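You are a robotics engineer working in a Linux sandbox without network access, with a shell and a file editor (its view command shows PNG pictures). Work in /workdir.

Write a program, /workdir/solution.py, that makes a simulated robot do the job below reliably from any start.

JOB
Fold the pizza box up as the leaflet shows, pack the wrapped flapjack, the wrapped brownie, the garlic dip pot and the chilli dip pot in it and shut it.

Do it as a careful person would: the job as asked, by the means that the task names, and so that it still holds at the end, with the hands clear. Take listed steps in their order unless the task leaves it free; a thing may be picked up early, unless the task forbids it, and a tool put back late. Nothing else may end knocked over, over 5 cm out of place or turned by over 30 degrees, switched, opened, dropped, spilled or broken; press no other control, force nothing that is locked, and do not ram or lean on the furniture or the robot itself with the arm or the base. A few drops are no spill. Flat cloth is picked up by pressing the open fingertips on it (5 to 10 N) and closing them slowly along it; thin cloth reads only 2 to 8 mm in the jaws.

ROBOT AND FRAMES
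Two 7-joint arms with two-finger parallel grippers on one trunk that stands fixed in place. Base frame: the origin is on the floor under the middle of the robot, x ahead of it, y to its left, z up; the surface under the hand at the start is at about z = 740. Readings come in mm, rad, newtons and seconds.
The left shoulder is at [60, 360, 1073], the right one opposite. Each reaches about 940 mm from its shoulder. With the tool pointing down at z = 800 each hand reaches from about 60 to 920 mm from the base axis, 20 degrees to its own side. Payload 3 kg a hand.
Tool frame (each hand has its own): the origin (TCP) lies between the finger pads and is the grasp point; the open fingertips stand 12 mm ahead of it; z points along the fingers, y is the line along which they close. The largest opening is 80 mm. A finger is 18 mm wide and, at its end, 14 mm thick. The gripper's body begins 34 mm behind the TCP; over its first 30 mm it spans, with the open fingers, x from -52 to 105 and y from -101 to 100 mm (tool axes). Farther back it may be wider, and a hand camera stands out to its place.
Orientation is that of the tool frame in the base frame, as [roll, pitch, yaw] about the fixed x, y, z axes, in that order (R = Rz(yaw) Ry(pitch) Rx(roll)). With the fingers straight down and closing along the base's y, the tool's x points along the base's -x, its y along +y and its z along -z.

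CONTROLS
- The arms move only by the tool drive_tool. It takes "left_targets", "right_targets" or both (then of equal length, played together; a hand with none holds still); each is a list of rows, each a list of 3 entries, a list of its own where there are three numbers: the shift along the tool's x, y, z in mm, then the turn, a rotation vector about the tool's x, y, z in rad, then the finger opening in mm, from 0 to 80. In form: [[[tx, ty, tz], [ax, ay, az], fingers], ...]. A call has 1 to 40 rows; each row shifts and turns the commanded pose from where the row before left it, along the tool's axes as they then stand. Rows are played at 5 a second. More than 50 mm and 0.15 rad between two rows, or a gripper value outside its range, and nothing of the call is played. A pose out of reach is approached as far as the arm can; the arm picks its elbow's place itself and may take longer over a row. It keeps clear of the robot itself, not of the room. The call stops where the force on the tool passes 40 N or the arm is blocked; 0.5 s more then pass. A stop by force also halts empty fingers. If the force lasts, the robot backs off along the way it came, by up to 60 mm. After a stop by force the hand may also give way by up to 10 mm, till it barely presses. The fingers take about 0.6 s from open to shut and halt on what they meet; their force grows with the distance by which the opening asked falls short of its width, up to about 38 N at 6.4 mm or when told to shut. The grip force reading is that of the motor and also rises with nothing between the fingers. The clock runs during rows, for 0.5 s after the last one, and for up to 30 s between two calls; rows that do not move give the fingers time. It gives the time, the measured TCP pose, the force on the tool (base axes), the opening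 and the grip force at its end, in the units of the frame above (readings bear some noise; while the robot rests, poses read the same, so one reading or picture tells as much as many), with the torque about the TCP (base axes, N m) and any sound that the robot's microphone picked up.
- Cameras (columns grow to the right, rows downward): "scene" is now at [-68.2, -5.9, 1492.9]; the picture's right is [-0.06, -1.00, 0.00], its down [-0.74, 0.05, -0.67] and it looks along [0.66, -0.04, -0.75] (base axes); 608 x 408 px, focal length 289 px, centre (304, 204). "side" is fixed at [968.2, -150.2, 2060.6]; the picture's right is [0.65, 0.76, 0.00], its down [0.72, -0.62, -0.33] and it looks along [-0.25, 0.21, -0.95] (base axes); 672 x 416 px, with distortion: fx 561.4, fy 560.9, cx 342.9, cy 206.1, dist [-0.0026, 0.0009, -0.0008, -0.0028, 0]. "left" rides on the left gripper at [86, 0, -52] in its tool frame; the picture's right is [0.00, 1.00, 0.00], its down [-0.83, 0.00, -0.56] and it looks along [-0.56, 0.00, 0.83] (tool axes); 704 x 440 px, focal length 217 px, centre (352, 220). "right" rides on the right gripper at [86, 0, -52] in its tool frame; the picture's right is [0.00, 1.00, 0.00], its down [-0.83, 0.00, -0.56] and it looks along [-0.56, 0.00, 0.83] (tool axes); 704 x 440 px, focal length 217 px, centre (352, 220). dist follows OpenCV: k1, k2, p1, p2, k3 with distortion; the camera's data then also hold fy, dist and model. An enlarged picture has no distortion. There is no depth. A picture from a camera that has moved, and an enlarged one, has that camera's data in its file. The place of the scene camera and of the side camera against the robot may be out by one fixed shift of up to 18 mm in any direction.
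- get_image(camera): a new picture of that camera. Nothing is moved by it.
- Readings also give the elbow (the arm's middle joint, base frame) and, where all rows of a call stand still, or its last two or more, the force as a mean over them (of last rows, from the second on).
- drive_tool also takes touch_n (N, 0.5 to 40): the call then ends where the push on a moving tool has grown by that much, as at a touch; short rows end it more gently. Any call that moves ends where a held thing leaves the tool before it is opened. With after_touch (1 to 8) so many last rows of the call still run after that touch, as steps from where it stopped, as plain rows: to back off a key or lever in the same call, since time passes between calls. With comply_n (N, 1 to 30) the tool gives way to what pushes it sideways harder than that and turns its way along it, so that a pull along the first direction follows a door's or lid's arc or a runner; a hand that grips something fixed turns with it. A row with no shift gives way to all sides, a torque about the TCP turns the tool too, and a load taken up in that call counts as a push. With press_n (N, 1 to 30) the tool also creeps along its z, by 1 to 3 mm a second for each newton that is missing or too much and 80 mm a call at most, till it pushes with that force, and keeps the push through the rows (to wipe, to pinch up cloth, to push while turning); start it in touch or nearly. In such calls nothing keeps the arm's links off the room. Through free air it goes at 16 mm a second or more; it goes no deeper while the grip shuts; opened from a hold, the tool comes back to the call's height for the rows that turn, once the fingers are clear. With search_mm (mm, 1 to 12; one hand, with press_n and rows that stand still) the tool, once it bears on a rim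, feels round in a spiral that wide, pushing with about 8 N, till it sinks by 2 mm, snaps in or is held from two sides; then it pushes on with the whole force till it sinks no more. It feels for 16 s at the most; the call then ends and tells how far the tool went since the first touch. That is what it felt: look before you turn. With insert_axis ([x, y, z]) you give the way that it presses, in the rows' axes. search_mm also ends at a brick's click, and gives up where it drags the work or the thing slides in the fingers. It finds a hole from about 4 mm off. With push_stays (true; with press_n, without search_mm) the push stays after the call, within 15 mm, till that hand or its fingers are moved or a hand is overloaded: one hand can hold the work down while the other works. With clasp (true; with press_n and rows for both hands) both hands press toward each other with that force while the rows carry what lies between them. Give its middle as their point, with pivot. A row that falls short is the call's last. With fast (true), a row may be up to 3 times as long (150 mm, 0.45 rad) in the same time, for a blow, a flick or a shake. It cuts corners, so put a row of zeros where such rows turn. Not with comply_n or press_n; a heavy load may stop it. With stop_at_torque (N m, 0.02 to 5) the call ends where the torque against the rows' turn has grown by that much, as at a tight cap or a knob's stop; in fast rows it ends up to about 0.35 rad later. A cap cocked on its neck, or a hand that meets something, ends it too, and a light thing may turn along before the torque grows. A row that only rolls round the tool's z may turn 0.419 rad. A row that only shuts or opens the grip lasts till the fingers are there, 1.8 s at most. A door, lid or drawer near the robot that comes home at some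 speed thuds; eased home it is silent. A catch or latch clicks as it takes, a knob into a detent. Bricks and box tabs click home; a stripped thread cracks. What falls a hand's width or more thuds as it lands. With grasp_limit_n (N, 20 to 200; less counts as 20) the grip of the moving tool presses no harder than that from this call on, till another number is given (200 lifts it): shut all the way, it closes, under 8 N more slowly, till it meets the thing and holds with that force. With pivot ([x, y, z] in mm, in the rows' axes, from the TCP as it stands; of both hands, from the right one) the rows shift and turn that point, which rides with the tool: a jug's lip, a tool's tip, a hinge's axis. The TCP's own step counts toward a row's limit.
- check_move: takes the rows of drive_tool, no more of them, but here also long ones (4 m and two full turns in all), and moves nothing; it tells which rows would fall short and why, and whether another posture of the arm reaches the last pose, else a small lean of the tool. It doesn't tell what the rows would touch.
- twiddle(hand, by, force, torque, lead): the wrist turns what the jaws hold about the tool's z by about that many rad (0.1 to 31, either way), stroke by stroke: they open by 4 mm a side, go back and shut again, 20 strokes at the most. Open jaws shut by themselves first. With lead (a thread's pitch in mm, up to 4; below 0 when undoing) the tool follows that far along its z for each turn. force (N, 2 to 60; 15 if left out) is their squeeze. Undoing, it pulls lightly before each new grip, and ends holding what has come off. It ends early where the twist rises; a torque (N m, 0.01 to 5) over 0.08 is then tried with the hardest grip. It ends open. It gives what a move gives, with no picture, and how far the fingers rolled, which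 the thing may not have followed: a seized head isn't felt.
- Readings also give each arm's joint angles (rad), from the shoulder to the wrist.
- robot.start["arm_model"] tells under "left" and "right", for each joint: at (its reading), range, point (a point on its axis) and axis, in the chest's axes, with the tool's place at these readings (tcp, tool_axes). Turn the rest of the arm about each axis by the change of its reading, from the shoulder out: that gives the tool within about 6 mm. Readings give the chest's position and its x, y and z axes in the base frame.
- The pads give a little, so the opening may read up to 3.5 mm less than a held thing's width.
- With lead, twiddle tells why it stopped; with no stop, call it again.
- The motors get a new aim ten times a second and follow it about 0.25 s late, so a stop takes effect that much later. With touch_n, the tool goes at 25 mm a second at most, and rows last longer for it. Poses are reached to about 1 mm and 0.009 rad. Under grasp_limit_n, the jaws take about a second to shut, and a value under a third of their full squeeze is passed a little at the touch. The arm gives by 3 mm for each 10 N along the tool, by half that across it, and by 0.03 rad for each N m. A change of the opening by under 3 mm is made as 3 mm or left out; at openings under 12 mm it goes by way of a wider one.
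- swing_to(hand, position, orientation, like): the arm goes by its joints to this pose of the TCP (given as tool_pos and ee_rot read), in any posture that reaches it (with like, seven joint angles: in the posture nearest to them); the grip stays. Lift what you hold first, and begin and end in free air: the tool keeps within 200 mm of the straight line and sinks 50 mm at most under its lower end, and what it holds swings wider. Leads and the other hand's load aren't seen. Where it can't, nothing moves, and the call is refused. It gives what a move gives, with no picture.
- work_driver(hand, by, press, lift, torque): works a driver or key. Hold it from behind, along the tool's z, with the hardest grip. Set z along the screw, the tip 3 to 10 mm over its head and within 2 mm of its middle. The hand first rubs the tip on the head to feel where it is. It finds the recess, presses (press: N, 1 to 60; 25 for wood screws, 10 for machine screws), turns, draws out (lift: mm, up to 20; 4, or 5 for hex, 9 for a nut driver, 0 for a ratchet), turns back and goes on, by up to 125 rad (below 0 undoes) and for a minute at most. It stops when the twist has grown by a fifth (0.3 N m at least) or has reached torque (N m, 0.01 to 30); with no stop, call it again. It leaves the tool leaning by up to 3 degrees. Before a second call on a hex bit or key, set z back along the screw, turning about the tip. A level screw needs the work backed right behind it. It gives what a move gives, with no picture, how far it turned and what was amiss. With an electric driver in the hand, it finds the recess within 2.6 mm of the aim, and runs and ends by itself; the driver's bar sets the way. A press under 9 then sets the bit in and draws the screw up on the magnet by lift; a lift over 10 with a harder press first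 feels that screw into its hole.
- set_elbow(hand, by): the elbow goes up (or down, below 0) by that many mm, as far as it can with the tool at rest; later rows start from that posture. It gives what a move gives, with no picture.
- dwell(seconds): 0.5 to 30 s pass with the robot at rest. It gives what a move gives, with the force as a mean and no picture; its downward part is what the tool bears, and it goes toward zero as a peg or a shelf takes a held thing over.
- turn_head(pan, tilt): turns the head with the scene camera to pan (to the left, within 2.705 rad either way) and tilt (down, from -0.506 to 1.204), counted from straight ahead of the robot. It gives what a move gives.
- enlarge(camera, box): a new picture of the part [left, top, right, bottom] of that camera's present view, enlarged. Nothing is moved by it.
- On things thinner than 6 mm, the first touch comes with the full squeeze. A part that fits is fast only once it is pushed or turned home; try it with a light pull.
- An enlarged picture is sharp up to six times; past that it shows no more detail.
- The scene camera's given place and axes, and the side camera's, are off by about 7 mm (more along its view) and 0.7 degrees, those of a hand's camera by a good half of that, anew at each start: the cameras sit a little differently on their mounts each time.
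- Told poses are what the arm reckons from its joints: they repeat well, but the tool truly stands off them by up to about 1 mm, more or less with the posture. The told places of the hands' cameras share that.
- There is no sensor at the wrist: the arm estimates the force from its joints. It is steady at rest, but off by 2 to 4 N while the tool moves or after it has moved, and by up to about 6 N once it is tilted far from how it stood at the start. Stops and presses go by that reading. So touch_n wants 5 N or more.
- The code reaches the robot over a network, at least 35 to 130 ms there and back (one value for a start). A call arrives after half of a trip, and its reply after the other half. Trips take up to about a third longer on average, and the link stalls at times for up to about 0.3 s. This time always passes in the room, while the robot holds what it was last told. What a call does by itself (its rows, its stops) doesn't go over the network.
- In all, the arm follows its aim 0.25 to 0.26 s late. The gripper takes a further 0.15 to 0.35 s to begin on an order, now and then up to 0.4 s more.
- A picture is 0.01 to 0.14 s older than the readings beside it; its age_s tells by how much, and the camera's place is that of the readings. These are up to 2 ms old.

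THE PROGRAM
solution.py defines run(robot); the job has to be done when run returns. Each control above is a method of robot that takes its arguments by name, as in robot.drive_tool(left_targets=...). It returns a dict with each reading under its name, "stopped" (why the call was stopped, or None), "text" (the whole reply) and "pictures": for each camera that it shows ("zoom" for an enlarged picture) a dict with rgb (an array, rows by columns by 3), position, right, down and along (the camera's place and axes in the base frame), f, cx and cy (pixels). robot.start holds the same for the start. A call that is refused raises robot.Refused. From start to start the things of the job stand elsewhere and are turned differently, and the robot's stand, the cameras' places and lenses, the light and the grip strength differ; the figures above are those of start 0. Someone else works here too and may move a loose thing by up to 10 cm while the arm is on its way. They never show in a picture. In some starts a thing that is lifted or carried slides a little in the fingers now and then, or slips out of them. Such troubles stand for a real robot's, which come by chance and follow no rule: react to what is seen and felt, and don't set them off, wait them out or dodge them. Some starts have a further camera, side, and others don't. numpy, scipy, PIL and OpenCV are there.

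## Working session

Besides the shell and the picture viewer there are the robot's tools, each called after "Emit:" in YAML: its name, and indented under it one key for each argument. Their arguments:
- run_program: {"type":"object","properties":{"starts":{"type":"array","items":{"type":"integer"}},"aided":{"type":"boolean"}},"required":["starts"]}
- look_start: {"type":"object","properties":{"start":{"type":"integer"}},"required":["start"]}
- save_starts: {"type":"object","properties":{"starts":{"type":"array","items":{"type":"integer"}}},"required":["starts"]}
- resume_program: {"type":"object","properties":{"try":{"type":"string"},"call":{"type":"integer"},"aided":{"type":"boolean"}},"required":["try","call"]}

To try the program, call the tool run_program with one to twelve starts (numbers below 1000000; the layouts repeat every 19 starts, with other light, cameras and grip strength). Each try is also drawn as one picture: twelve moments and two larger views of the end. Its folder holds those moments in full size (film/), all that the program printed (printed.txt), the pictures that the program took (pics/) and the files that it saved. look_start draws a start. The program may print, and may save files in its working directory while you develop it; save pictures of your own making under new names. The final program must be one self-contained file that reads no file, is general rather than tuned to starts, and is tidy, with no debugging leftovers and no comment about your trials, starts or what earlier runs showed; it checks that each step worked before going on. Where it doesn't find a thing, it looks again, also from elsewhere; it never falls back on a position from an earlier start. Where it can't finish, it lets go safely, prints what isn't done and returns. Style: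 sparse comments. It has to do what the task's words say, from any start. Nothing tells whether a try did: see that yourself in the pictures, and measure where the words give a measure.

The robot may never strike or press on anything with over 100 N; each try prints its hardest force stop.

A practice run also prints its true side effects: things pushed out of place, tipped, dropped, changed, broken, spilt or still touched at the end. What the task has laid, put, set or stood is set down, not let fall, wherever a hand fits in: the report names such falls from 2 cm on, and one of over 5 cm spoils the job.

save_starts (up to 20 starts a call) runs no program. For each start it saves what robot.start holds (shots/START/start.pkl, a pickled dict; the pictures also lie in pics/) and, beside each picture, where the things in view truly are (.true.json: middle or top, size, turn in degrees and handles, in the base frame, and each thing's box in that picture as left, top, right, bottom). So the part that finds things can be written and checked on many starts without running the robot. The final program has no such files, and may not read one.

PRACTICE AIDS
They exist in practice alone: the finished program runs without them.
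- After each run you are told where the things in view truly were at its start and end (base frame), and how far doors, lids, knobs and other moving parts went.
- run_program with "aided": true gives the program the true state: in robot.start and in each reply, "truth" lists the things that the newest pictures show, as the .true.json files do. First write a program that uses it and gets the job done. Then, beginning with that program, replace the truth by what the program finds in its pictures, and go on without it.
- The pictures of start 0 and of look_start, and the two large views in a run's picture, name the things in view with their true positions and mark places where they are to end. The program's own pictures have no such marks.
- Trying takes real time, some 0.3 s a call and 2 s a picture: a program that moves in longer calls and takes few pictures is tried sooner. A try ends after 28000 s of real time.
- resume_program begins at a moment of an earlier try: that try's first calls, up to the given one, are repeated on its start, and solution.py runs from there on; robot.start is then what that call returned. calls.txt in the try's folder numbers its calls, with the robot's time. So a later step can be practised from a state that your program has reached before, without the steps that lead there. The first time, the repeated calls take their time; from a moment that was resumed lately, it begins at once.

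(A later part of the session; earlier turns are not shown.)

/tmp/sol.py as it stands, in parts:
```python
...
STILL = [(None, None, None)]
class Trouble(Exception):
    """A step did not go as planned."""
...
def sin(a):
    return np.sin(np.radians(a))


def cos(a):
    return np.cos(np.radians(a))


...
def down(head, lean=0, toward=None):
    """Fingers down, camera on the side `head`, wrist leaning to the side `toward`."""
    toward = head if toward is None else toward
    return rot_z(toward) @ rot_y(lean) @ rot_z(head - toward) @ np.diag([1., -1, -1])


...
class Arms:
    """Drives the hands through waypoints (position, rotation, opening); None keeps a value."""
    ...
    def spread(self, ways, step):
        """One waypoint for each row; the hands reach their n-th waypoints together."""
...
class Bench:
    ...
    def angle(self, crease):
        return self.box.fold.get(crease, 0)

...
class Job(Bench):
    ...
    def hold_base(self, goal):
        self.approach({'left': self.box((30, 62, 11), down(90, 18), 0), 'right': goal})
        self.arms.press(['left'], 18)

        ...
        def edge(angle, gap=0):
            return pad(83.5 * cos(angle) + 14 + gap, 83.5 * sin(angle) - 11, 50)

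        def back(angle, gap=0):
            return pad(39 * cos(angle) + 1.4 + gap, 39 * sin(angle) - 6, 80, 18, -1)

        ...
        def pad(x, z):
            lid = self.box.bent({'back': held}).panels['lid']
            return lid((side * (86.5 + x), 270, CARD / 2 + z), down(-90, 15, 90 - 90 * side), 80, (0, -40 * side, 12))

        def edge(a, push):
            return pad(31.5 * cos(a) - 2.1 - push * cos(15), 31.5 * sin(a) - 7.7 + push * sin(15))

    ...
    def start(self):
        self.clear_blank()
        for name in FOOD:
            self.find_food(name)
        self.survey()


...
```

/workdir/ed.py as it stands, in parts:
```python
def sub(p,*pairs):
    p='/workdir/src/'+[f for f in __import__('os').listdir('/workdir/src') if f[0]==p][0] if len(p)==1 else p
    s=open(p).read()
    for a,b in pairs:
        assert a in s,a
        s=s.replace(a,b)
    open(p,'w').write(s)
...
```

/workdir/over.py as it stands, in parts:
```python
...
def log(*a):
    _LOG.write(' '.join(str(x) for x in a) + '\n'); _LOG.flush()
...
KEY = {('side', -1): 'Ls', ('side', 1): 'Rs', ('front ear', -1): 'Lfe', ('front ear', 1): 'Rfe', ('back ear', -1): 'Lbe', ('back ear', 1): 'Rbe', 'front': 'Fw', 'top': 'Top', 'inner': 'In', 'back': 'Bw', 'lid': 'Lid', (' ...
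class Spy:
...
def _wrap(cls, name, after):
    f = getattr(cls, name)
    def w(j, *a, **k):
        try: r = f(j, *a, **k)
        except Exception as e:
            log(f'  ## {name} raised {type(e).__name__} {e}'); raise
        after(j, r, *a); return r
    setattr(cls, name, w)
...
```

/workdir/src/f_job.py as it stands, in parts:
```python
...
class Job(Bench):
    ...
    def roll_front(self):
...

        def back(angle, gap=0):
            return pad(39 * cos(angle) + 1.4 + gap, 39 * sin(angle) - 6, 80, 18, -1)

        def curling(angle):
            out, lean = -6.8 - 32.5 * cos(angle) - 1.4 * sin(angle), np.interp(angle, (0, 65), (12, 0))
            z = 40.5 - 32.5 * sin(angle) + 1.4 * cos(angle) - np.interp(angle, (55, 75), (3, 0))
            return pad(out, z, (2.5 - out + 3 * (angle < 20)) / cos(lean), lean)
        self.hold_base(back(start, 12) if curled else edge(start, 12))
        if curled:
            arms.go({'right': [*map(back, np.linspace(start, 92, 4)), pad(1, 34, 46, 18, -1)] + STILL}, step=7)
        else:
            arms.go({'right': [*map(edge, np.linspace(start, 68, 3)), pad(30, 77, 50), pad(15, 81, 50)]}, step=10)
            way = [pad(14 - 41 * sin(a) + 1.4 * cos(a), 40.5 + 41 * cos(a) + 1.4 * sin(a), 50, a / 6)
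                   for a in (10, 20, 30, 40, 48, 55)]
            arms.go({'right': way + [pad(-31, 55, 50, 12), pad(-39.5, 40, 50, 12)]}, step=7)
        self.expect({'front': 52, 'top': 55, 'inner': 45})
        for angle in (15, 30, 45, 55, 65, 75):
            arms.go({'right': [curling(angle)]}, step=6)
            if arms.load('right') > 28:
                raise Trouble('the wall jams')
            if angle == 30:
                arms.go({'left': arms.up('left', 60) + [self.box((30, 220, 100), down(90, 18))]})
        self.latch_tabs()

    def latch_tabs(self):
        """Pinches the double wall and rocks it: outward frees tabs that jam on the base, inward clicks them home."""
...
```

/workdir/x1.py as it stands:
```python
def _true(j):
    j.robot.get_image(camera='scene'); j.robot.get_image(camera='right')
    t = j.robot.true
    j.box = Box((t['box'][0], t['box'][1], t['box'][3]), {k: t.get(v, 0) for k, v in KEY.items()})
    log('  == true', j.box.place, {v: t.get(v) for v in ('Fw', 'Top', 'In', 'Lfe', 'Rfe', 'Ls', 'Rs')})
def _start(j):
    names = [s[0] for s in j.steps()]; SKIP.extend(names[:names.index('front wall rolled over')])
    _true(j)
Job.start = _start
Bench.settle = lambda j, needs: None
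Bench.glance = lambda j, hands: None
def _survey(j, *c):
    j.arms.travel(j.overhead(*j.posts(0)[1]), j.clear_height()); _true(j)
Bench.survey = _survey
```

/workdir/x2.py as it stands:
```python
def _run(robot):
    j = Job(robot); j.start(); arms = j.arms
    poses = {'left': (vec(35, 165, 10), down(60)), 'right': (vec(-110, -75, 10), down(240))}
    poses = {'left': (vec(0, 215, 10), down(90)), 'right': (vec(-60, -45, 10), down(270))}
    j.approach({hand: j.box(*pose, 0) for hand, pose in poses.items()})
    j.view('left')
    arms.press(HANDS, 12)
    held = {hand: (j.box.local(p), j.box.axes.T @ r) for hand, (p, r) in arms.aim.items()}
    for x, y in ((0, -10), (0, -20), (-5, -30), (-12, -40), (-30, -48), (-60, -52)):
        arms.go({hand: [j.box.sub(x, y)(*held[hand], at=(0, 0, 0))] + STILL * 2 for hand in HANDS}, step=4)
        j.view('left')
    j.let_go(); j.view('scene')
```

Emit:
resume_program:
  try: "100_start190"
  call: 257
  aided: true

```text
start 190: the program ran to its end; ended at 450 s after 23 calls; force stops 2, the hardest at 40 N; side effects: none; picture: runs/101_start190/film.png
truly, at the start (base frame, mm): pizza box middle [676.0, 190.0, 741.0], turned -6.0 degrees; wrapped flapjack middle [617.0, -159.0, 761.0], turned -167.0 degrees; pizza box inside top [676.0, 192.0, 743.0], turned -6.0 degrees; wrapped brownie middle [634.0, -234.0, 763.0], turned -167.0 degrees; garlic dip pot middle [640.0, -71.0, 765.0], turned -167.0 degrees; chilli dip pot middle [558.0, -89.0, 765.0], turned -167.0 degrees; green board middle [616.0, -158.0, 745.0], turned -167.0 degrees; small flame crown middle [615.0, -460.0, 757.0], turned -90.0 degrees; pizza box left side middle [566.0, 202.0, 741.0], turned to 0.0 degrees (shut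 90.0, open 0.0); burner cap middle [695.0, -460.0, 748.0], turned -90.0 degrees; pizza box left back ear middle [578.0, 317.0, 741.0], turned to 0.0 degrees (shut 90.0, open 0.0); pizza box inner wall middle [659.0, 30.0, 741.0], turned to 0.0 degrees (shut 90.0, open 0.0); pizza box left front ear middle [553.0, 85.0, 741.0], turned to -0.0 degrees (shut 90.0, open 0.0); pizza box wall top middle [661.0, 52.0, 741.0], turned to 0.0 degrees (shut 90.0, open 0.0); pizza box back wall middle [688.0, 306.0, 742.0], turned to 0.2 degrees (shut 90.0, open 0.0); pizza box front wall middle [664.0, 75.0, 741.0], turned to -0.0 degrees (shut 90.0, open 0.0)
truly, at the end (base frame, mm): pizza box middle [532.0, 172.0, 742.0], turned -11.0 degrees; wrapped flapjack middle [617.0, -159.0, 761.0], turned -167.0 degrees; pizza box inside top [533.0, 174.0, 743.0], turned -11.0 degrees; wrapped brownie middle [634.0, -234.0, 763.0], turned -167.0 degrees; garlic dip pot middle [640.0, -71.0, 765.0], turned -167.0 degrees; chilli dip pot middle [558.0, -89.0, 765.0], turned -167.0 degrees; pizza box wall top middle [515.0, 80.0, 781.0], turned to 79.0 degrees (shut 90.0, open 0.0); pizza box inner wall middle [515.0, 84.0, 763.0], turned to 99.7 degrees (shut 90.0, open 0.0); pizza box front wall middle [514.0, 77.0, 761.0], turned to 89.4 degrees (shut 90.0, open 0.0); pizza box right front ear middle [581.0, 67.0, 761.0], turned to 89.5 degrees (shut 90.0, open 0.0); pizza box left back ear middle [482.0, 278.0, 761.0], turned to 87.2 degrees (shut 90.0, open 0.0); pizza box left front ear middle [448.0, 93.0, 761.0], turned to 89.5 degrees (shut 90.0, open 0.0); pizza box back wall middle [554.0, 286.0, 742.0], turned to -0.2 degrees (shut 90.0, open 0.0); pizza box right back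 ear middle [618.0, 251.0, 761.0], turned to 86.9 degrees (shut 90.0, open 0.0); pizza box lid middle [576.0, 395.0, 741.0], turned to 0.2 degrees (shut 90.0, open 0.0); pizza box right side middle [622.0, 154.0, 761.0], turned to 89.7 degrees (shut 90.0, open 0.0)
truly, parts that move: pizza box left side turns from 90 (shut) to 0 (open) degrees: 0 at the start, 0 to 156.6 on the way, 89.6 at the end; pizza box left back ear turns from 90 (shut) to 0 (open) degrees: 0 at the start, -65.8 to 154.6 on the way, 87.2 at the end; pizza box inner wall turns from 90 (shut) to 0 (open) degrees: 0 at the start, 0 to 110.1 on the way, 99.7 at the end; pizza box left front ear turns from 90 (shut) to 0 (open) degrees: -0 at the start, -65.9 to 156.3 on the way, 89.5 at the end; pizza box wall top turns from 90 (shut) to 0 (open) degrees: 0 at the start, 0 to 93.4 on the way, 79 at the end; pizza box back wall turns from 90 (shut) to 0 (open) degrees: 0.2 at the start, -2.3 to 8.9 on the way, -0.2 at the end; pizza box front wall turns from 90 (shut) to 0 (open) degrees: -0 at the start, -0 to 91.7 on the way, 89.4 at the end; pizza box left lid wing turns from 90 (shut) to 0 (open) degrees: -0 at the start, -0 to 1.4 on the way, 1.3 at the end
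```

```bash
cd /workdir; ./R 101 '####' | cut -c1-190
```

```text
#### front wall rolled over @2 t=410.1
[3 414] travel:199<approach:807 l[30 62 98]F[0 2 -1]o0g20 r[-49 -208 99]F[-1 -1 1]o50 Rs=89.7
[4 418] approach:809<hold_base:1062 l[30 62 11]F[0 0 -1]o0g21 r[-48 -209 45]F[-1 -2 0]o50 
[5 420] press:221<hold_base:1063 l[31 62 5]F[-4 -1 11]o0g20 
[6 422] press:227<hold_base:1063 l[31 62 5]F[-5 -1 17]o0g20 
[7 424] roll_front:1101 (lF[-4 -1 18]) r[-49 -137 80]F[1 -3 -1]o50 In=2.9 Top=11.5 Fw=83.3
[8 428] roll_front:1104 (lF[-3 0 16]) r[-48 -81 39]F[0 -6 8]o50 box=[533 174 741 -11 0] In=29.1 Top=62.5 Rfe=112.6 Fw=91.7 Lfe=101.7
[9 429] roll_front:1107 (lF[-3 0 16]) r[-48 -79 31]F[-1 -3 9]o45 In=50.4 Top=58.5 Rfe=104.1 Lfe=99.5 Ls=84.3
[10 430] roll_front:1107 (lF[-3 0 17]) r[-48 -79 22]F[0 -2 3]o39 In=55.6 Top=69.4 Rfe=92.7 Lfe=94.7 Ls=86.1
[11 433] roll_front:1111 l[31 219 100]F[-1 -1 -2]o0g21 In=53.5 Top=71.3
[12 434] roll_front:1107 r[-48 -81 16]F[-1 -2 5]o34 In=55.4 Top=82.4 Fw=89.0 Lfe=91.9 Ls=87.9
[13 436] roll_front:1107 r[-48 -84 13]F[1 -2 3]o28g4 In=60.5 Top=88.3 Rfe=89.3 Lfe=89.3
[14 437] roll_front:1107 r[-48 -87 11]F[-1 -4 3]o25g4 Top=93.4
[15 438] roll_front:1107 r[-49 -89 10]F[-2 -1 3]o22g12 box=[532 172 741 -11 0] In=66.4 Ls=89.6
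[16 441] latch_tabs:1121<roll_front:1112 r[-49 -93 11]F[-1 -2 2]o9g26 box=[532 174 742 -11 0] In=110.1 Top=70.0
[17 442] latch_tabs:1123<roll_front:1112 r[-49 -92 11]F[1 -3 3]o10g26 In=107.0 Top=73.3 Fw=90.6
[18 443] latch_tabs:1123<roll_front:1112 r[-48 -92 11]F[-1 -2 3]o10g26 In=102.0 Top=78.6
[19 444] latch_tabs:1123<roll_front:1112 r[-49 -92 11]F[-1 -2 3]o12g26 ['heard: click, click'] box=[533 176 742 -11 0]
[20 446] latch_tabs:1128<roll_front:1112 r[-49 -93 54]F[-1 -2 0]o30 box=[532 172 742 -11 0] In=99.7
[21 450] travel:199<_survey:1581 l[-26 137 250]F[-1 0 -1]o0g20 r[27 -137 250]F[0 -1 1]o30 
 == true [532. 172. -11.] {'Fw': 89.4, 'Top': 79.0, 'In': 99.7, 'Lfe': 89.5, 'Rfe': 89.5, 'Ls': 89.6, 'Rs': 89.7}
#### back wall up @23 t=450.0
END 450.0 cpu 0 {'box': array([532., 172., 742., -11., 0.]), 'wrapped flapjack': array([617., -159., 761., -167., 0.]), 'wrapped brownie': array([634., -234., 763., -167., 0.]), 'garlic dip 
```

```bash
cd /workdir && cat x1.py > x2.py && cat >> x2.py <<'E'
_up = Arms.up
INJ = [1]
def up(a, hand, height):
    if INJ and sys._getframe(1).f_code.co_name == 'roll_front':
        INJ.pop(); raise Trouble('injected')
    return _up(a, hand, height)
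Arms.up = up
E
./build dev "until=back wall up" extra=x2.py
```

```text
(no output)
```

Emit:
resume_program:
  try: "100_start190"
  call: 257
  aided: true

```text
start 190: the program ran to its end; ended at 591 s after 107 calls; force stops 0; side effects: none; picture: runs/102_start190/film.png
truly, at the start (base frame, mm): pizza box middle [676.0, 190.0, 741.0], turned -6.0 degrees; wrapped flapjack middle [617.0, -159.0, 761.0], turned -167.0 degrees; pizza box inside top [676.0, 192.0, 743.0], turned -6.0 degrees; wrapped brownie middle [634.0, -234.0, 763.0], turned -167.0 degrees; garlic dip pot middle [640.0, -71.0, 765.0], turned -167.0 degrees; chilli dip pot middle [558.0, -89.0, 765.0], turned -167.0 degrees; green board middle [616.0, -158.0, 745.0], turned -167.0 degrees; small flame crown middle [615.0, -460.0, 757.0], turned -90.0 degrees; pizza box left side middle [566.0, 202.0, 741.0], turned to 0.0 degrees (shut 90.0, open 0.0); burner cap middle [695.0, -460.0, 748.0], turned -90.0 degrees; pizza box left back ear middle [578.0, 317.0, 741.0], turned to 0.0 degrees (shut 90.0, open 0.0); pizza box inner wall middle [659.0, 30.0, 741.0], turned to 0.0 degrees (shut 90.0, open 0.0); pizza box left front ear middle [553.0, 85.0, 741.0], turned to -0.0 degrees (shut 90.0, open 0.0); pizza box wall top middle [661.0, 52.0, 741.0], turned to 0.0 degrees (shut 90.0, open 0.0); pizza box back wall middle [688.0, 306.0, 742.0], turned to 0.2 degrees (shut 90.0, open 0.0); pizza box front wall middle [664.0, 75.0, 741.0], turned to -0.0 degrees (shut 90.0, open 0.0)
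truly, at the end (base frame, mm): pizza box middle [538.0, 198.0, 742.0], turned -11.0 degrees; wrapped flapjack middle [617.0, -159.0, 761.0], turned -167.0 degrees; pizza box inside top [538.0, 200.0, 743.0], turned -11.0 degrees; wrapped brownie middle [634.0, -234.0, 763.0], turned -167.0 degrees; garlic dip pot middle [640.0, -71.0, 765.0], turned -167.0 degrees; chilli dip pot middle [558.0, -89.0, 765.0], turned -167.0 degrees; pizza box inner wall middle [518.0, 96.0, 787.0], turned to 75.0 degrees (shut 90.0, open 0.0); pizza box wall top middle [515.0, 79.0, 776.0], turned to 29.1 degrees (shut 90.0, open 0.0); pizza box right front ear middle [586.0, 94.0, 761.0], turned to 89.2 degrees (shut 90.0, open 0.0); pizza box front wall middle [517.0, 91.0, 757.0], turned to 51.5 degrees (shut 90.0, open 0.0); pizza box left back ear middle [488.0, 304.0, 761.0], turned to 86.9 degrees (shut 90.0, open 0.0); pizza box left front ear middle [454.0, 119.0, 761.0], turned to 89.0 degrees (shut 90.0, open 0.0); pizza box right back ear middle [623.0, 278.0, 761.0], turned to 86.6 degrees (shut 90.0, open 0.0); pizza box back wall middle [560.0, 312.0, 742.0], turned to -0.0 degrees (shut 90.0, open 0.0); pizza box lid middle [580.0, 421.0, 741.0], turned to 0.0 degrees (shut 90.0, open 0.0); pizza box right side middle [627.0, 181.0, 761.0], turned to 90.7 degrees (shut 90.0, open 0.0)
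truly, parts that move: pizza box left side turns from 90 (shut) to 0 (open) degrees: 0 at the start, 0 to 90.6 on the way, 90.5 at the end; pizza box left back ear turns from 90 (shut) to 0 (open) degrees: 0 at the start, 0 to 87.3 on the way, 86.9 at the end; pizza box inner wall turns from 90 (shut) to 0 (open) degrees: 0 at the start, 0 to 126.2 on the way, 75 at the end; pizza box left front ear turns from 90 (shut) to 0 (open) degrees: -0 at the start, -0 to 101.9 on the way, 89 at the end; pizza box wall top turns from 90 (shut) to 0 (open) degrees: 0 at the start, 0 to 70.6 on the way, 29.1 at the end; pizza box back wall turns from 90 (shut) to 0 (open) degrees: 0.2 at the start, -2.7 to 3 on the way, -0 at the end; pizza box front wall turns from 90 (shut) to 0 (open) degrees: -0 at the start, -0 to 91.7 on the way, 51.5 at the end; pizza box right front ear turns from 90 (shut) to 0 (open) degrees: 92.2 at the start, 88.4 to 112 on the way, 89.2 at the end
front wall rolled over: injected
Not done: front wall rolled over, back wall up, right wing in, left wing in, flap in, wrapped flapjack packed,
```

```bash
cd /workdir; ./R 102 '####' | cut -c1-170 | head -90
```

```text
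#### front wall rolled over @2 t=410.1
[3 414] travel:199<approach:807 l[31 62 98]F[0 2 -1]o0g20 r[-49 -209 99]F[-1 -1 1]o50 Rs=89.7
[4 418] approach:809<hold_base:1062 l[30 61 11]F[0 1 -2]o0g21 r[-49 -209 45]F[-1 -2 0]o50 
[5 420] press:221<hold_base:1063 l[31 61 6]F[-1 0 10]o0g21 
[6 422] press:227<hold_base:1063 l[31 61 5]F[-4 0 18]o0g21 
[7 424] roll_front:1101 (lF[-4 0 18]) r[-49 -137 81]F[1 -4 -1]o50 In=3.0 Top=11.6 Fw=83.1
[8 428] roll_front:1104 (lF[-3 0 17]) r[-48 -81 39]F[0 -5 8]o50 In=28.9 Top=62.6 Rfe=112.0 Fw=91.7 Lfe=101.9
[9 429] roll_front:1107 (lF[-2 0 17]) r[-48 -79 31]F[-1 -3 9]o45 In=48.6 Top=59.9 Rfe=103.2 Lfe=99.8 Ls=84.6
[10 430] roll_front:1107 (lF[-2 0 17]) r[-48 -79 22]F[1 -2 3]o39 In=54.7 Top=70.6 Rfe=92.7 Fw=89.0 Lfe=93.1
PRINT front wall rolled over: injected
[11 432] let_go:821 l[32 62 6]F[-2 0 17]o0g20 r[-49 -80 21]F[-1 0 2]o61 In=33.1 Top=46.7 Fw=66.9 Lfe=89.8 Ls=86.3
[12 433] let_go:825 l[29 77 46]F[1 1 -2]o0g20 r[-49 -86 69]F[-1 -3 0]o61 box=[533 181 742 -11 0] In=26.4 Top=35.1 Fw=50.9
[13 438] travel:199<_survey:1581 l[-26 138 250]F[0 1 -1]o0g20 r[27 -137 249]F[-1 -3 0]o61 
 == true [533. 181. -11.] {'Fw': 50.9, 'Top': 35.1, 'In': 26.4, 'Lfe': 89.8, 'Rfe': 92.6, 'Ls': 86.3, 'Rs': 89.2}
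[16 442] travel:199<approach:807 l[30 61 109]F[1 1 -1]o0g20 r[-49 -97 109]F[-1 0 1]o80 
[17 446] approach:809<hold_base:1062 l[30 61 12]F[0 1 0]o0g20 r[-49 -97 36]F[-1 -2 1]o80 
[18 448] press:221<hold_base:1063 l[31 61 6]F[-5 0 11]o0g20 
[19 450] press:227<hold_base:1063 l[31 61 5]F[-7 -2 18]o0g21 
[20 453] roll_front:1099 (lF[-7 1 18]) r[-49 -77 40]F[-2 -3 0]o46 box=[534 183 741 -12 0] Fw=81.9
[21 454] roll_front:1107 (lF[-6 0 17]) r[-49 -80 27]F[1 -3 2]o46 Top=36.7 Fw=73.0
[22 455] roll_front:1107 (lF[-6 1 17]) r[-49 -81 20]F[0 -4 2]o38 In=29.9 Top=41.3 Fw=78.0
[23 457] roll_front:1111 l[30 219 100]F[1 -1 -1]o0g20 box=[536 187 741 -12 0] In=31.9 Top=44.7 Fw=71.4
[24 458] roll_front:1107 r[-48 -83 14]F[-2 -3 3]o33 box=[537 189 742 -12 0] In=37.5 Top=52.7 Fw=65.9
[25 460] roll_front:1107 r[-48 -85 11]F[-2 -3 2]o29 In=40.2 Top=55.9 Fw=63.9
[26 461] roll_front:1107 r[-49 -88 9]F[0 -3 1]o26g6 box=[536 191 742 -12 0] In=45.6 Top=58.6 Fw=58.0
[27 462] roll_front:1107 r[-49 -90 9]F[0 -3 1]o22g10 box=[537 197 744 -11 1] In=58.3 Fw=43.2 Lfe=82.1
[28 464] latch_tabs:1121<roll_front:1112 r[-49 -94 10]F[-2 -1 0]o21g24 box=[535 194 745 -11 1] In=66.0 Top=50.6
[29 465] latch_tabs:1123<roll_front:1112 r[-49 -94 10]F[0 -2 0]o21g23 In=69.1 Top=47.2 Fw=48.4
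[30 467] latch_tabs:1123<roll_front:1112 r[-49 -93 10]F[-1 -4 1]o20g21 In=75.4 Top=39.8 Fw=53.5 Ls=84.7
[31 468] latch_tabs:1123<roll_front:1112 r[-48 -93 10]F[1 -3 1]o20g24 box=[536 193 743 -11 1] In=85.5 Top=27.9 Fw=59.9 Lfe=83.8
[32 470] latch_tabs:1123<roll_front:1112 r[-48 -95 10]F[-1 -1 1]o20g25 box=[535 192 761 -11 8] Fw=44.8 Lfe=80.0 Bw=-2.1
[33 471] latch_tabs:1123<roll_front:1112 r[-49 -94 10]F[-1 -4 0]o20g24 box=[535 194 744 -11 1] Fw=47.4 Bw=0.4
[34 472] latch_tabs:1123<roll_front:1112 r[-48 -93 10]F[0 -3 1]o19g24 Fw=53.2 Ls=82.6
[35 474] latch_tabs:1123<roll_front:1112 r[-48 -93 10]F[-1 -2 1]o19g23 box=[536 194 742 -11 0] In=89.2 Top=24.5 Fw=59.5 Lfe=82.8
[36 475] latch_tabs:1123<roll_front:1112 r[-48 -93 9]F[0 -3 0]o19g22 In=93.0 Top=19.8 Fw=64.2
[37 478] latch_tabs:1123<roll_front:1112 r[-49 -95 10]F[-1 -2 1]o19g23 box=[535 193 756 -11 5] Fw=37.8 Lfe=75.2 Bw=-2.0
[38 479] latch_tabs:1123<roll_front:1112 r[-49 -94 10]F[0 -3 0]o19g23 box=[535 194 744 -11 1] Fw=47.5 Lfe=78.7 Bw=0.6
[39 480] latch_tabs:1123<roll_front:1112 r[-48 -93 10]F[-1 -2 0]o19g23 Fw=55.7 Lfe=81.3
[40 482] latch_tabs:1123<roll_front:1112 r[-49 -93 10]F[1 -3 0]o19g22 box=[536 194 742 -11 0] Fw=61.9 Lfe=82.9 Ls=81.0
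[41 483] latch_tabs:1123<roll_front:1112 r[-49 -92 10]F[1 -3 2]o19g22 In=95.3 Top=16.9 Fw=68.1
[42 486] latch_tabs:1128<roll_front:1112 r[-49 -94 54]F[0 -2 1]o70 box=[537 199 742 -11 0] In=55.1 Top=35.2 Fw=41.0
[43 490] travel:199<_survey:1581 l[-26 137 250]F[0 0 -1]o0g20 r[27 -138 249]F[0 -3 0]o70 
 == true [537. 199. -11.] {'Fw': 41.0, 'Top': 35.2, 'In': 55.1, 'Lfe': 83.0, 'Rfe': 92.3, 'Ls': 80.3, 'Rs': 89.2}
[46 494] travel:199<approach:807 l[30 61 98]F[-1 1 0]o0g20 r[-48 -102 96]F[-1 -2 0]o80 
[47 498] approach:809<hold_base:1062 l[30 61 11]F[0 0 -2]o0g21 r[-49 -103 30]F[0 -3 2]o80 
[48 500] press:221<hold_base:1063 l[30 61 6]F[-4 -1 12]o0g21 
[49 502] press:227<hold_base:1063 l[30 61 5]F[-6 -2 17]o0g20 
[50 505] roll_front:1099 (lF[-4 0 16]) r[-49 -78 40]F[-1 -4 2]o47 In=59.7 Top=37.1 Fw=81.7 Lfe=89.9
[51 506] roll_front:1107 r[-48 -81 28]F[0 -2 1]o44 STOP stopped in row 3 (right hand): the held thing left the tool; the commanded pose is now the measured ['stopped in r
[52 507] roll_front:1107 l[31 63 5]F[-6 0 20]o0g20 r[-48 -80 28]F[1 -3 3]o44 box=[539 200 741 -12 0]
[53 509] roll_front:1107 (lF[-5 0 19]) r[-49 -80 24]F[0 -4 8]o42g12 In=84.4 Top=29.6 Fw=79.3
[54 510] roll_front:1111 l[30 220 99]F[-1 0 0]o0g20 (rF[-1 -5 6]) 
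[55 512] roll_front:1107 r[-49 -80 20]F[-2 1 9]o39g20 box=[538 201 743 -11 1] In=98.3 Top=21.2 Fw=81.8 Bw=-1.0
[56 513] roll_front:1107 r[-49 -82 16]F[-3 -1 7]o37g20 In=107.2 Top=18.0 Fw=83.9 Lfe=88.4 Ls=83.7
[57 515] roll_front:1107 r[-48 -86 11]F[1 -2 0]o29g14 box=[538 198 753 -11 5] In=119.8 Top=24.7 Rfe=90.9 Fw=88.0 Ls=86.7
[58 516] roll_front:1107 r[-49 -89 9]F[-1 -3 0]o28g22 box=[537 195 749 -11 3]
[59 518] latch_tabs:1121<roll_front:1112 r[-49 -92 11]F[0 -2 1]o27g22 box=[536 192 750 -11 2]
[60 520] latch_tabs:1123<roll_front:1112 r[-49 -92 10]F[1 -3 0]o27g21 box=[536 192 745 -11 2] Bw=1.0
[61 521] latch_tabs:1123<roll_front:1112 r[-48 -90 14]F[0 -5 5]o27g21 box=[537 194 746 -11 3] Bw=2.9
[62 522] latch_tabs:1123<roll_front:1112 r[-48 -89 15]F[-1 -1 5]o28g24 
[63 524] latch_tabs:1123<roll_front:1112 r[-48 -94 11]F[-1 -2 0]o27g26 box=[536 189 769 -11 15] In=123.8
[64 525] latch_tabs:1123<roll_front:1112 r[-49 -93 11]F[1 -3 0]o26g25 box=[535 192 751 -11 2] Bw=-2.3
[65 526] latch_tabs:1123<roll_front:1112 r[-49 -91 12]F[1 -2 4]o27g25 box=[536 193 746 -11 2] Bw=2.4
[66 528] latch_tabs:1123<roll_front:1112 r[-48 -89 14]F[0 -3 7]o28g26 box=[537 195 746 -11 3] Top=22.0 Fw=89.7
[67 529] latch_tabs:1123<roll_front:1112 r[-48 -89 15]F[-1 -3 7]o29g26 Top=19.8 Rfe=92.6 Lfe=92.0
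[68 530] latch_tabs:1123<roll_front:1112 r[-49 -94 11]F[0 -2 1]o9g26 box=[536 196 772 -10 16] In=120.7 Top=58.5 Rfe=89.9 Lfe=89.9 Bw=-1.6 Ls=88.9
[69 532] latch_tabs:1123<roll_front:1112 r[-49 -92 11]F[1 -2 2]o9g26 box=[537 200 747 -11 2]
[70 533] latch_tabs:1123<roll_front:1112 r[-48 -91 13]F[1 -3 4]o10g26 box=[538 202 746 -11 3] Bw=2.6
[71 534] latch_tabs:1123<roll_front:1112 r[-48 -90 14]F[1 -4 6]o12g27 
[72 535] latch_tabs:1123<roll_front:1112 r[-48 -89 15]F[1 -4 6]o14g26 box=[539 205 746 -11 3]
[73 537] latch_tabs:1128<roll_front:1112 r[-49 -93 54]F[1 -4 1]o70 box=[538 199 741 -11 0] In=74.7 Top=35.0 Fw=52.0 Bw=0.0
[74 541] travel:199<_survey:1581 l[-27 138 249]F[0 0 -1]o0g20 r[26 -137 250]F[-1 -3 0]o70 
 == true [538. 199. -11.] {'Fw': 52.0, 'Top': 35.0, 'In': 74.7, 'Lfe': 88.4, 'Rfe': 89.0, 'Ls': 88.9, 'Rs': 89.2}
[77 545] travel:199<approach:807 l[30 61 87]F[-1 0 -1]o0g21 r[-48 -96 87]F[0 -2 1]o80 
[78 549] approach:809<hold_base:1062 l[30 62 10]F[-1 1 -2]o0g21 r[-49 -96 36]F[-2 -2 1]o80 
[79 551] press:221<hold_base:1063 l[31 61 6]F[-6 0 14]o0g20 
[80 554] roll_front:1099 (lF[-3 1 13]) r[-49 -76 39]F[0 -3 0]o46 Fw=86.7
[81 555] roll_front:1107 (lF[-3 1 13]) r[-49 -80 26]F[0 -4 1]o44 Fw=78.3
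[82 556] roll_front:1107 (lF[-3 1 13]) r[-49 -80 21]F[-2 -8 3]o41g7 In=88.5 Top=29.6 Fw=80.2
[83 558] roll_front:1111 l[30 220 99]F[-1 0 -1]o0g20 box=[540 206 742 -11 0] In=93.1 Top=33.5 Fw=72.0 Lfe=88.1
[84 559] roll_front:1107 r[-49 -80 18]F[-1 -1 8]o38g14 In=107.0 Top=20.0 Fw=74.5
[85 561] roll_front:1107 r[-49 -81 17]F[-4 2 13]o36g23 In=113.8 Top=13.4 Fw=76.1
[86 561] roll_front:1107 r[-48 -83 17]F[-2 0 14]o36g23 box=[540 203 742 -11 0] In=115.8 Top=11.5
[87 562] roll_front:1107 r[-48 -86 16]F[0 1 11]o36g22 box=[539 199 742 -11 0]
[88 564] latch_tabs:1121<roll_front:1112 r[-48 -89 15]F[1 1 9]o36g22 box=[538 196 742 -11 0] Fw=77.7
[89 566] latch_tabs:1123<roll_front:1112 r[-48 -91 14]F[-1 -3 8]o35g25 In=119.8 Top=8.8
[90 567] latch_tabs:1123<roll_front:1112 r[-48 -91 13]F[0 -5 8]o35g24 In=124.5 Top=5.7 Fw=81.6
[91 568] latch_tabs:1123<roll_front:1112 r[-48 -91 12]F[-4 -4 4]o34g23 Fw=83.3
[92 570] latch_tabs:1123<roll_front:1112 r[-48 -93 12]F[-1 -2 5]o32g24 box=[537 190 769 -11 17] Top=9.9
[93 571] latch_tabs:1123<roll_front:1112 r[-49 -93 10]F[-1 -2 3]o32g23 box=[537 192 751 -11 5] Bw=-2.2
```

```bash
cd /workdir && cat ed.py; python3 - <<'E'
from ed import *
sub('f',("""        def back(angle, gap=0):
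            return pad(39 * cos(angle) + 1.4 + gap, 39 * sin(angle) - 6, 80, 18, -1)
""","""        def over(out):
            return pad(out, 37, 34, 22, -1)
"""),
("""        self.hold_base(back(start, 12) if curled else edge(start, 12))
        if curled:
            arms.go({'right': [*map(back, np.linspace(start, 92, 4)), pad(1, 34, 46, 18, -1)] + STILL}, step=7)
""","""        self.hold_base(over(92) if curled else edge(start, 12))
        if curled:
            arms.go({'right': [over(1), pad(-34, 40, 37, 14)] + STILL}, step=7)
"""),
("""            if angle == 30:
                arms.go({'left': arms.up('left', 60) + [self.box((30, 220, 100), down(90, 18))]})
""","""            if angle == 30:
                with suppress(Trouble):  # the box may jerk as it is released
                    arms.go({'left': arms.up('left', 60)})
                arms.go({'left': arms.up('left', 60) + [self.box((30, 220, 100), down(90, 18))]})
"""))
E
cat x1.py > x2.py && cat >> x2.py <<'E'
_go = Arms.go
INJ = [4]
CNT = [0]
def go(a, ways, *p, **k):
    if sys._getframe(1).f_code.co_name in ('roll_front', 'latch_tabs') and 'right' in ways:
        CNT[0] += 1
        if INJ and CNT[0] > INJ[0]:
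            INJ.pop(0); CNT[0] = 0; raise Trouble('injected')
    return _go(a, ways, *p, **k)
Arms.go = go
E
./build dev "until=back wall up" extra=x2.py
```

```text
def sub(p,*pairs):
    p='/workdir/src/'+[f for f in __import__('os').listdir('/workdir/src') if f[0]==p][0] if len(p)==1 else p
    s=open(p).read()
    for a,b in pairs:
        assert a in s,a
        s=s.replace(a,b)
    open(p,'w').write(s)
def between(p,a,b,new):
    p='/workdir/src/'+[f for f in __import__('os').listdir('/workdir/src') if f[0]==p][0] if len(p)==1 else p
    s=open(p).read(); i=s.index(a); j=s.index(b,i) if b else len(s); open(p,'w').write(s[:i]+new+s[j:])
```

Emit:
resume_program:
  try: "100_start190"
  call: 257
  aided: true

```text
start 190: the program ran to its end; ended at 480 s after 38 calls; force stops 0; side effects: none; picture: runs/103_start190/film.png
truly, at the start (base frame, mm): pizza box middle [676.0, 190.0, 741.0], turned -6.0 degrees; wrapped flapjack middle [617.0, -159.0, 761.0], turned -167.0 degrees; pizza box inside top [676.0, 192.0, 743.0], turned -6.0 degrees; wrapped brownie middle [634.0, -234.0, 763.0], turned -167.0 degrees; garlic dip pot middle [640.0, -71.0, 765.0], turned -167.0 degrees; chilli dip pot middle [558.0, -89.0, 765.0], turned -167.0 degrees; green board middle [616.0, -158.0, 745.0], turned -167.0 degrees; small flame crown middle [615.0, -460.0, 757.0], turned -90.0 degrees; pizza box left side middle [566.0, 202.0, 741.0], turned to 0.0 degrees (shut 90.0, open 0.0); burner cap middle [695.0, -460.0, 748.0], turned -90.0 degrees; pizza box left back ear middle [578.0, 317.0, 741.0], turned to 0.0 degrees (shut 90.0, open 0.0); pizza box inner wall middle [659.0, 30.0, 741.0], turned to 0.0 degrees (shut 90.0, open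 0.0); pizza box left front ear middle [553.0, 85.0, 741.0], turned to -0.0 degrees (shut 90.0, open 0.0); pizza box wall top middle [661.0, 52.0, 741.0], turned to 0.0 degrees (shut 90.0, open 0.0); pizza box back wall middle [688.0, 306.0, 742.0], turned to 0.2 degrees (shut 90.0, open 0.0); pizza box front wall middle [664.0, 75.0, 741.0], turned to -0.0 degrees (shut 90.0, open 0.0)
truly, at the end (base frame, mm): pizza box middle [534.0, 180.0, 742.0], turned -12.0 degrees; wrapped flapjack middle [617.0, -159.0, 761.0], turned -167.0 degrees; pizza box inside top [535.0, 182.0, 743.0], turned -12.0 degrees; wrapped brownie middle [634.0, -234.0, 763.0], turned -167.0 degrees; garlic dip pot middle [640.0, -71.0, 765.0], turned -167.0 degrees; chilli dip pot middle [558.0, -89.0, 765.0], turned -167.0 degrees; pizza box wall top middle [515.0, 89.0, 781.0], turned to 78.9 degrees (shut 90.0, open 0.0); pizza box inner wall middle [516.0, 93.0, 763.0], turned to 99.9 degrees (shut 90.0, open 0.0); pizza box front wall middle [514.0, 86.0, 761.0], turned to 89.4 degrees (shut 90.0, open 0.0); pizza box right front ear middle [581.0, 75.0, 761.0], turned to 89.5 degrees (shut 90.0, open 0.0); pizza box left back ear middle [486.0, 287.0, 761.0], turned to 87.1 degrees (shut 90.0, open 0.0); pizza box left front ear middle [449.0, 103.0, 761.0], turned to 89.5 degrees (shut 90.0, open 0.0); pizza box back wall middle [559.0, 294.0, 742.0], turned to -0.2 degrees (shut 90.0, open 0.0); pizza box right back ear middle [622.0, 258.0, 761.0], turned to 86.9 degrees (shut 90.0, open 0.0); pizza box lid middle [582.0, 403.0, 741.0], turned to 0.2 degrees (shut 90.0, open 0.0); pizza box right side middle [624.0, 161.0, 761.0], turned to 90.0 degrees (shut 90.0, open 0.0)
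truly, parts that move: pizza box left side turns from 90 (shut) to 0 (open) degrees: 0 at the start, 0 to 90 on the way, 90 at the end; pizza box left back ear turns from 90 (shut) to 0 (open) degrees: 0 at the start, 0 to 87.3 on the way, 87.1 at the end; pizza box inner wall turns from 90 (shut) to 0 (open) degrees: 0 at the start, 0 to 108.8 on the way, 99.9 at the end; pizza box left front ear turns from 90 (shut) to 0 (open) degrees: -0 at the start, -0 to 101.8 on the way, 89.5 at the end; pizza box wall top turns from 90 (shut) to 0 (open) degrees: 0 at the start, 0 to 93.6 on the way, 78.9 at the end; pizza box back wall turns from 90 (shut) to 0 (open) degrees: 0.2 at the start, -0.2 to 0.4 on the way, -0.2 at the end; pizza box front wall turns from 90 (shut) to 0 (open) degrees: -0 at the start, -0 to 91.7 on the way, 89.4 at the end; pizza box right front ear turns from 90 (shut) to 0 (open) degrees: 92.2 at the start, 89.4 to 112.2 on the way, 89.5 at the end
front wall rolled over: injected
```

```bash
cd /workdir; ./R 103 'injected' | cut -c1-170 | head -50
```

```text
PRINT front wall rolled over: injected
[13 436] let_go:821 l[31 219 100]F[0 0 -2]o0g21 r[-48 -80 20]F[-1 -1 2]o61 box=[533 176 742 -11 0] In=33.8 Top=48.0 Fw=65.0 Lfe=89.8
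[14 438] let_go:825 l[31 235 147]F[-1 1 0]o0g20 r[-49 -86 69]F[-1 -2 1]o61 box=[533 181 742 -12 0] In=28.7 Top=38.9 Fw=51.2
[15 442] travel:199<_survey:1583 l[-26 138 250]F[0 1 -1]o0g20 r[27 -137 250]F[1 -2 1]o61 
 == true [533. 181. -12.] {'Fw': 51.2, 'Top': 38.9, 'In': 28.7, 'Lfe': 89.8, 'Rfe': 92.6, 'Ls': 86.5, 'Rs': 89.2}
[18 446] travel:199<approach:807 l[29 62 107]F[1 0 0]o0g20 r[-49 -173 107]F[-3 -1 1]o34 
[19 450] approach:809<hold_base:1062 l[29 62 11]F[0 1 0]o0g20 r[-48 -173 43]F[-2 -2 -1]o34 
[20 453] press:221<hold_base:1063 l[30 62 5]F[-5 -1 11]o0g21 
[21 454] press:227<hold_base:1063 l[30 62 5]F[-8 -2 18]o0g21 
[22 458] roll_front:1099 (lF[-5 -1 18]) r[-48 -80 36]F[0 -1 5]o37 In=41.1 Top=61.4 Fw=89.4
[23 459] roll_front:1107 (lF[-6 -1 18]) r[-49 -80 28]F[-2 -3 3]o45 In=45.9 Top=67.6 Lfe=92.4
[24 460] roll_front:1107 (lF[-5 -1 17]) r[-48 -80 22]F[-1 -2 5]o39 box=[535 181 741 -12 0] In=50.1 Top=76.8
[25 461] roll_front:1112 l[29 62 60]F[-1 -1 -1]o0g20 Lfe=90.4
[26 463] roll_front:1113 l[31 220 100]F[0 0 -1]o0g20 Top=78.7 Fw=87.2
[27 464] roll_front:1107 r[-48 -82 15]F[0 -2 2]o34 In=52.4 Top=87.7 Rfe=89.5 Ls=89.0
[28 466] roll_front:1107 r[-48 -85 11]F[0 -2 1]o29g4 box=[535 179 742 -12 0] In=54.5 Top=93.6
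[29 467] roll_front:1107 r[-48 -86 10]F[-1 -3 0]o25 STOP stopped in row 1 (right hand): the held thing left the tool; the commanded pose is now the measured ['stopped in 
[30 468] roll_front:1107 l[30 220 100]F[-1 0 -2]o0g20 r[-49 -87 10]F[-1 -3 -1]o25 
[31 469] roll_front:1107 r[-49 -89 10]F[-2 -2 3]o21g8 In=70.7
[32 472] latch_tabs:1123<roll_front:1114 r[-49 -93 11]F[0 -3 1]o9g26 In=108.8 Top=71.4 Fw=89.9
[33 473] latch_tabs:1125<roll_front:1114 r[-49 -92 12]F[0 -3 3]o10g26 box=[535 181 742 -12 0] In=106.4 Top=73.9
[34 474] latch_tabs:1125<roll_front:1114 r[-49 -93 12]F[-2 -4 3]o10g26 ['heard: click, click'] In=101.3 Top=79.3
[35 475] latch_tabs:1130<roll_front:1114 r[-48 -94 54]F[0 -3 1]o30 
[36 480] travel:199<_survey:1583 l[-30 137 250]F[-1 -1 -1]o0g20 r[29 -136 250]F[0 -3 0]o30 
 == true [534. 180. -12.] {'Fw': 89.4, 'Top': 78.9, 'In': 99.9, 'Lfe': 89.5, 'Rfe': 89.5, 'Ls': 90.0, 'Rs': 90.0}
#### back wall up @38 t=479.6
END 479.6 cpu 0 {'box': array([534., 180., 742., -12., 0.]), 'wrapped flapjack': array([617., -159., 761., -167., 0.]), 'wrapped brownie': array([634., -234., 763., -167.
```

```bash
cd /workdir && cat > x3.py <<'E'
import random
_go = Arms.go
INJ, CNT = [], [0]
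_init2 = Job.__init__
def __init__(j, robot):
    _init2(j, robot)
    r = random.Random(str(robot.start['left_tool_pos']))
    INJ.extend([r.choice((2, 2, 3, 4, 5, 7, 9))] + [r.choice((2, 3, 4, 6, 8))] * (r.random() < .5)); log('## inject', INJ)
Job.__init__ = __init__
def go(a, ways, step=45, **k):
    if sys._getframe(1).f_code.co_name in ('roll_front', 'latch_tabs') and 'right' in ways:
        CNT[0] += 1
        if INJ and CNT[0] >= INJ[0]:
            INJ.pop(0); CNT[0] = 0
            rows = a.spread(ways, step); n = len(rows['right']); n = random.randint((n + 1) // 2, n)
            _go(a, {h: w[:n] for h, w in rows.items()}, step, **k); raise Trouble('injected')
    return _go(a, ways, step, **k)
Arms.go = go
_wrap(Bench, 'survey', lambda j, r, *c: 'front' in c and log('  == roll', *[f"{KEY[k]} {j.angle(k):.0f}/{j.robot.true.get(KEY[k])}" for k in ('front', 'top', 'inner')]))
E
./build dev "until=back wall up" extra=x3.py
```

```text
(no output)
```

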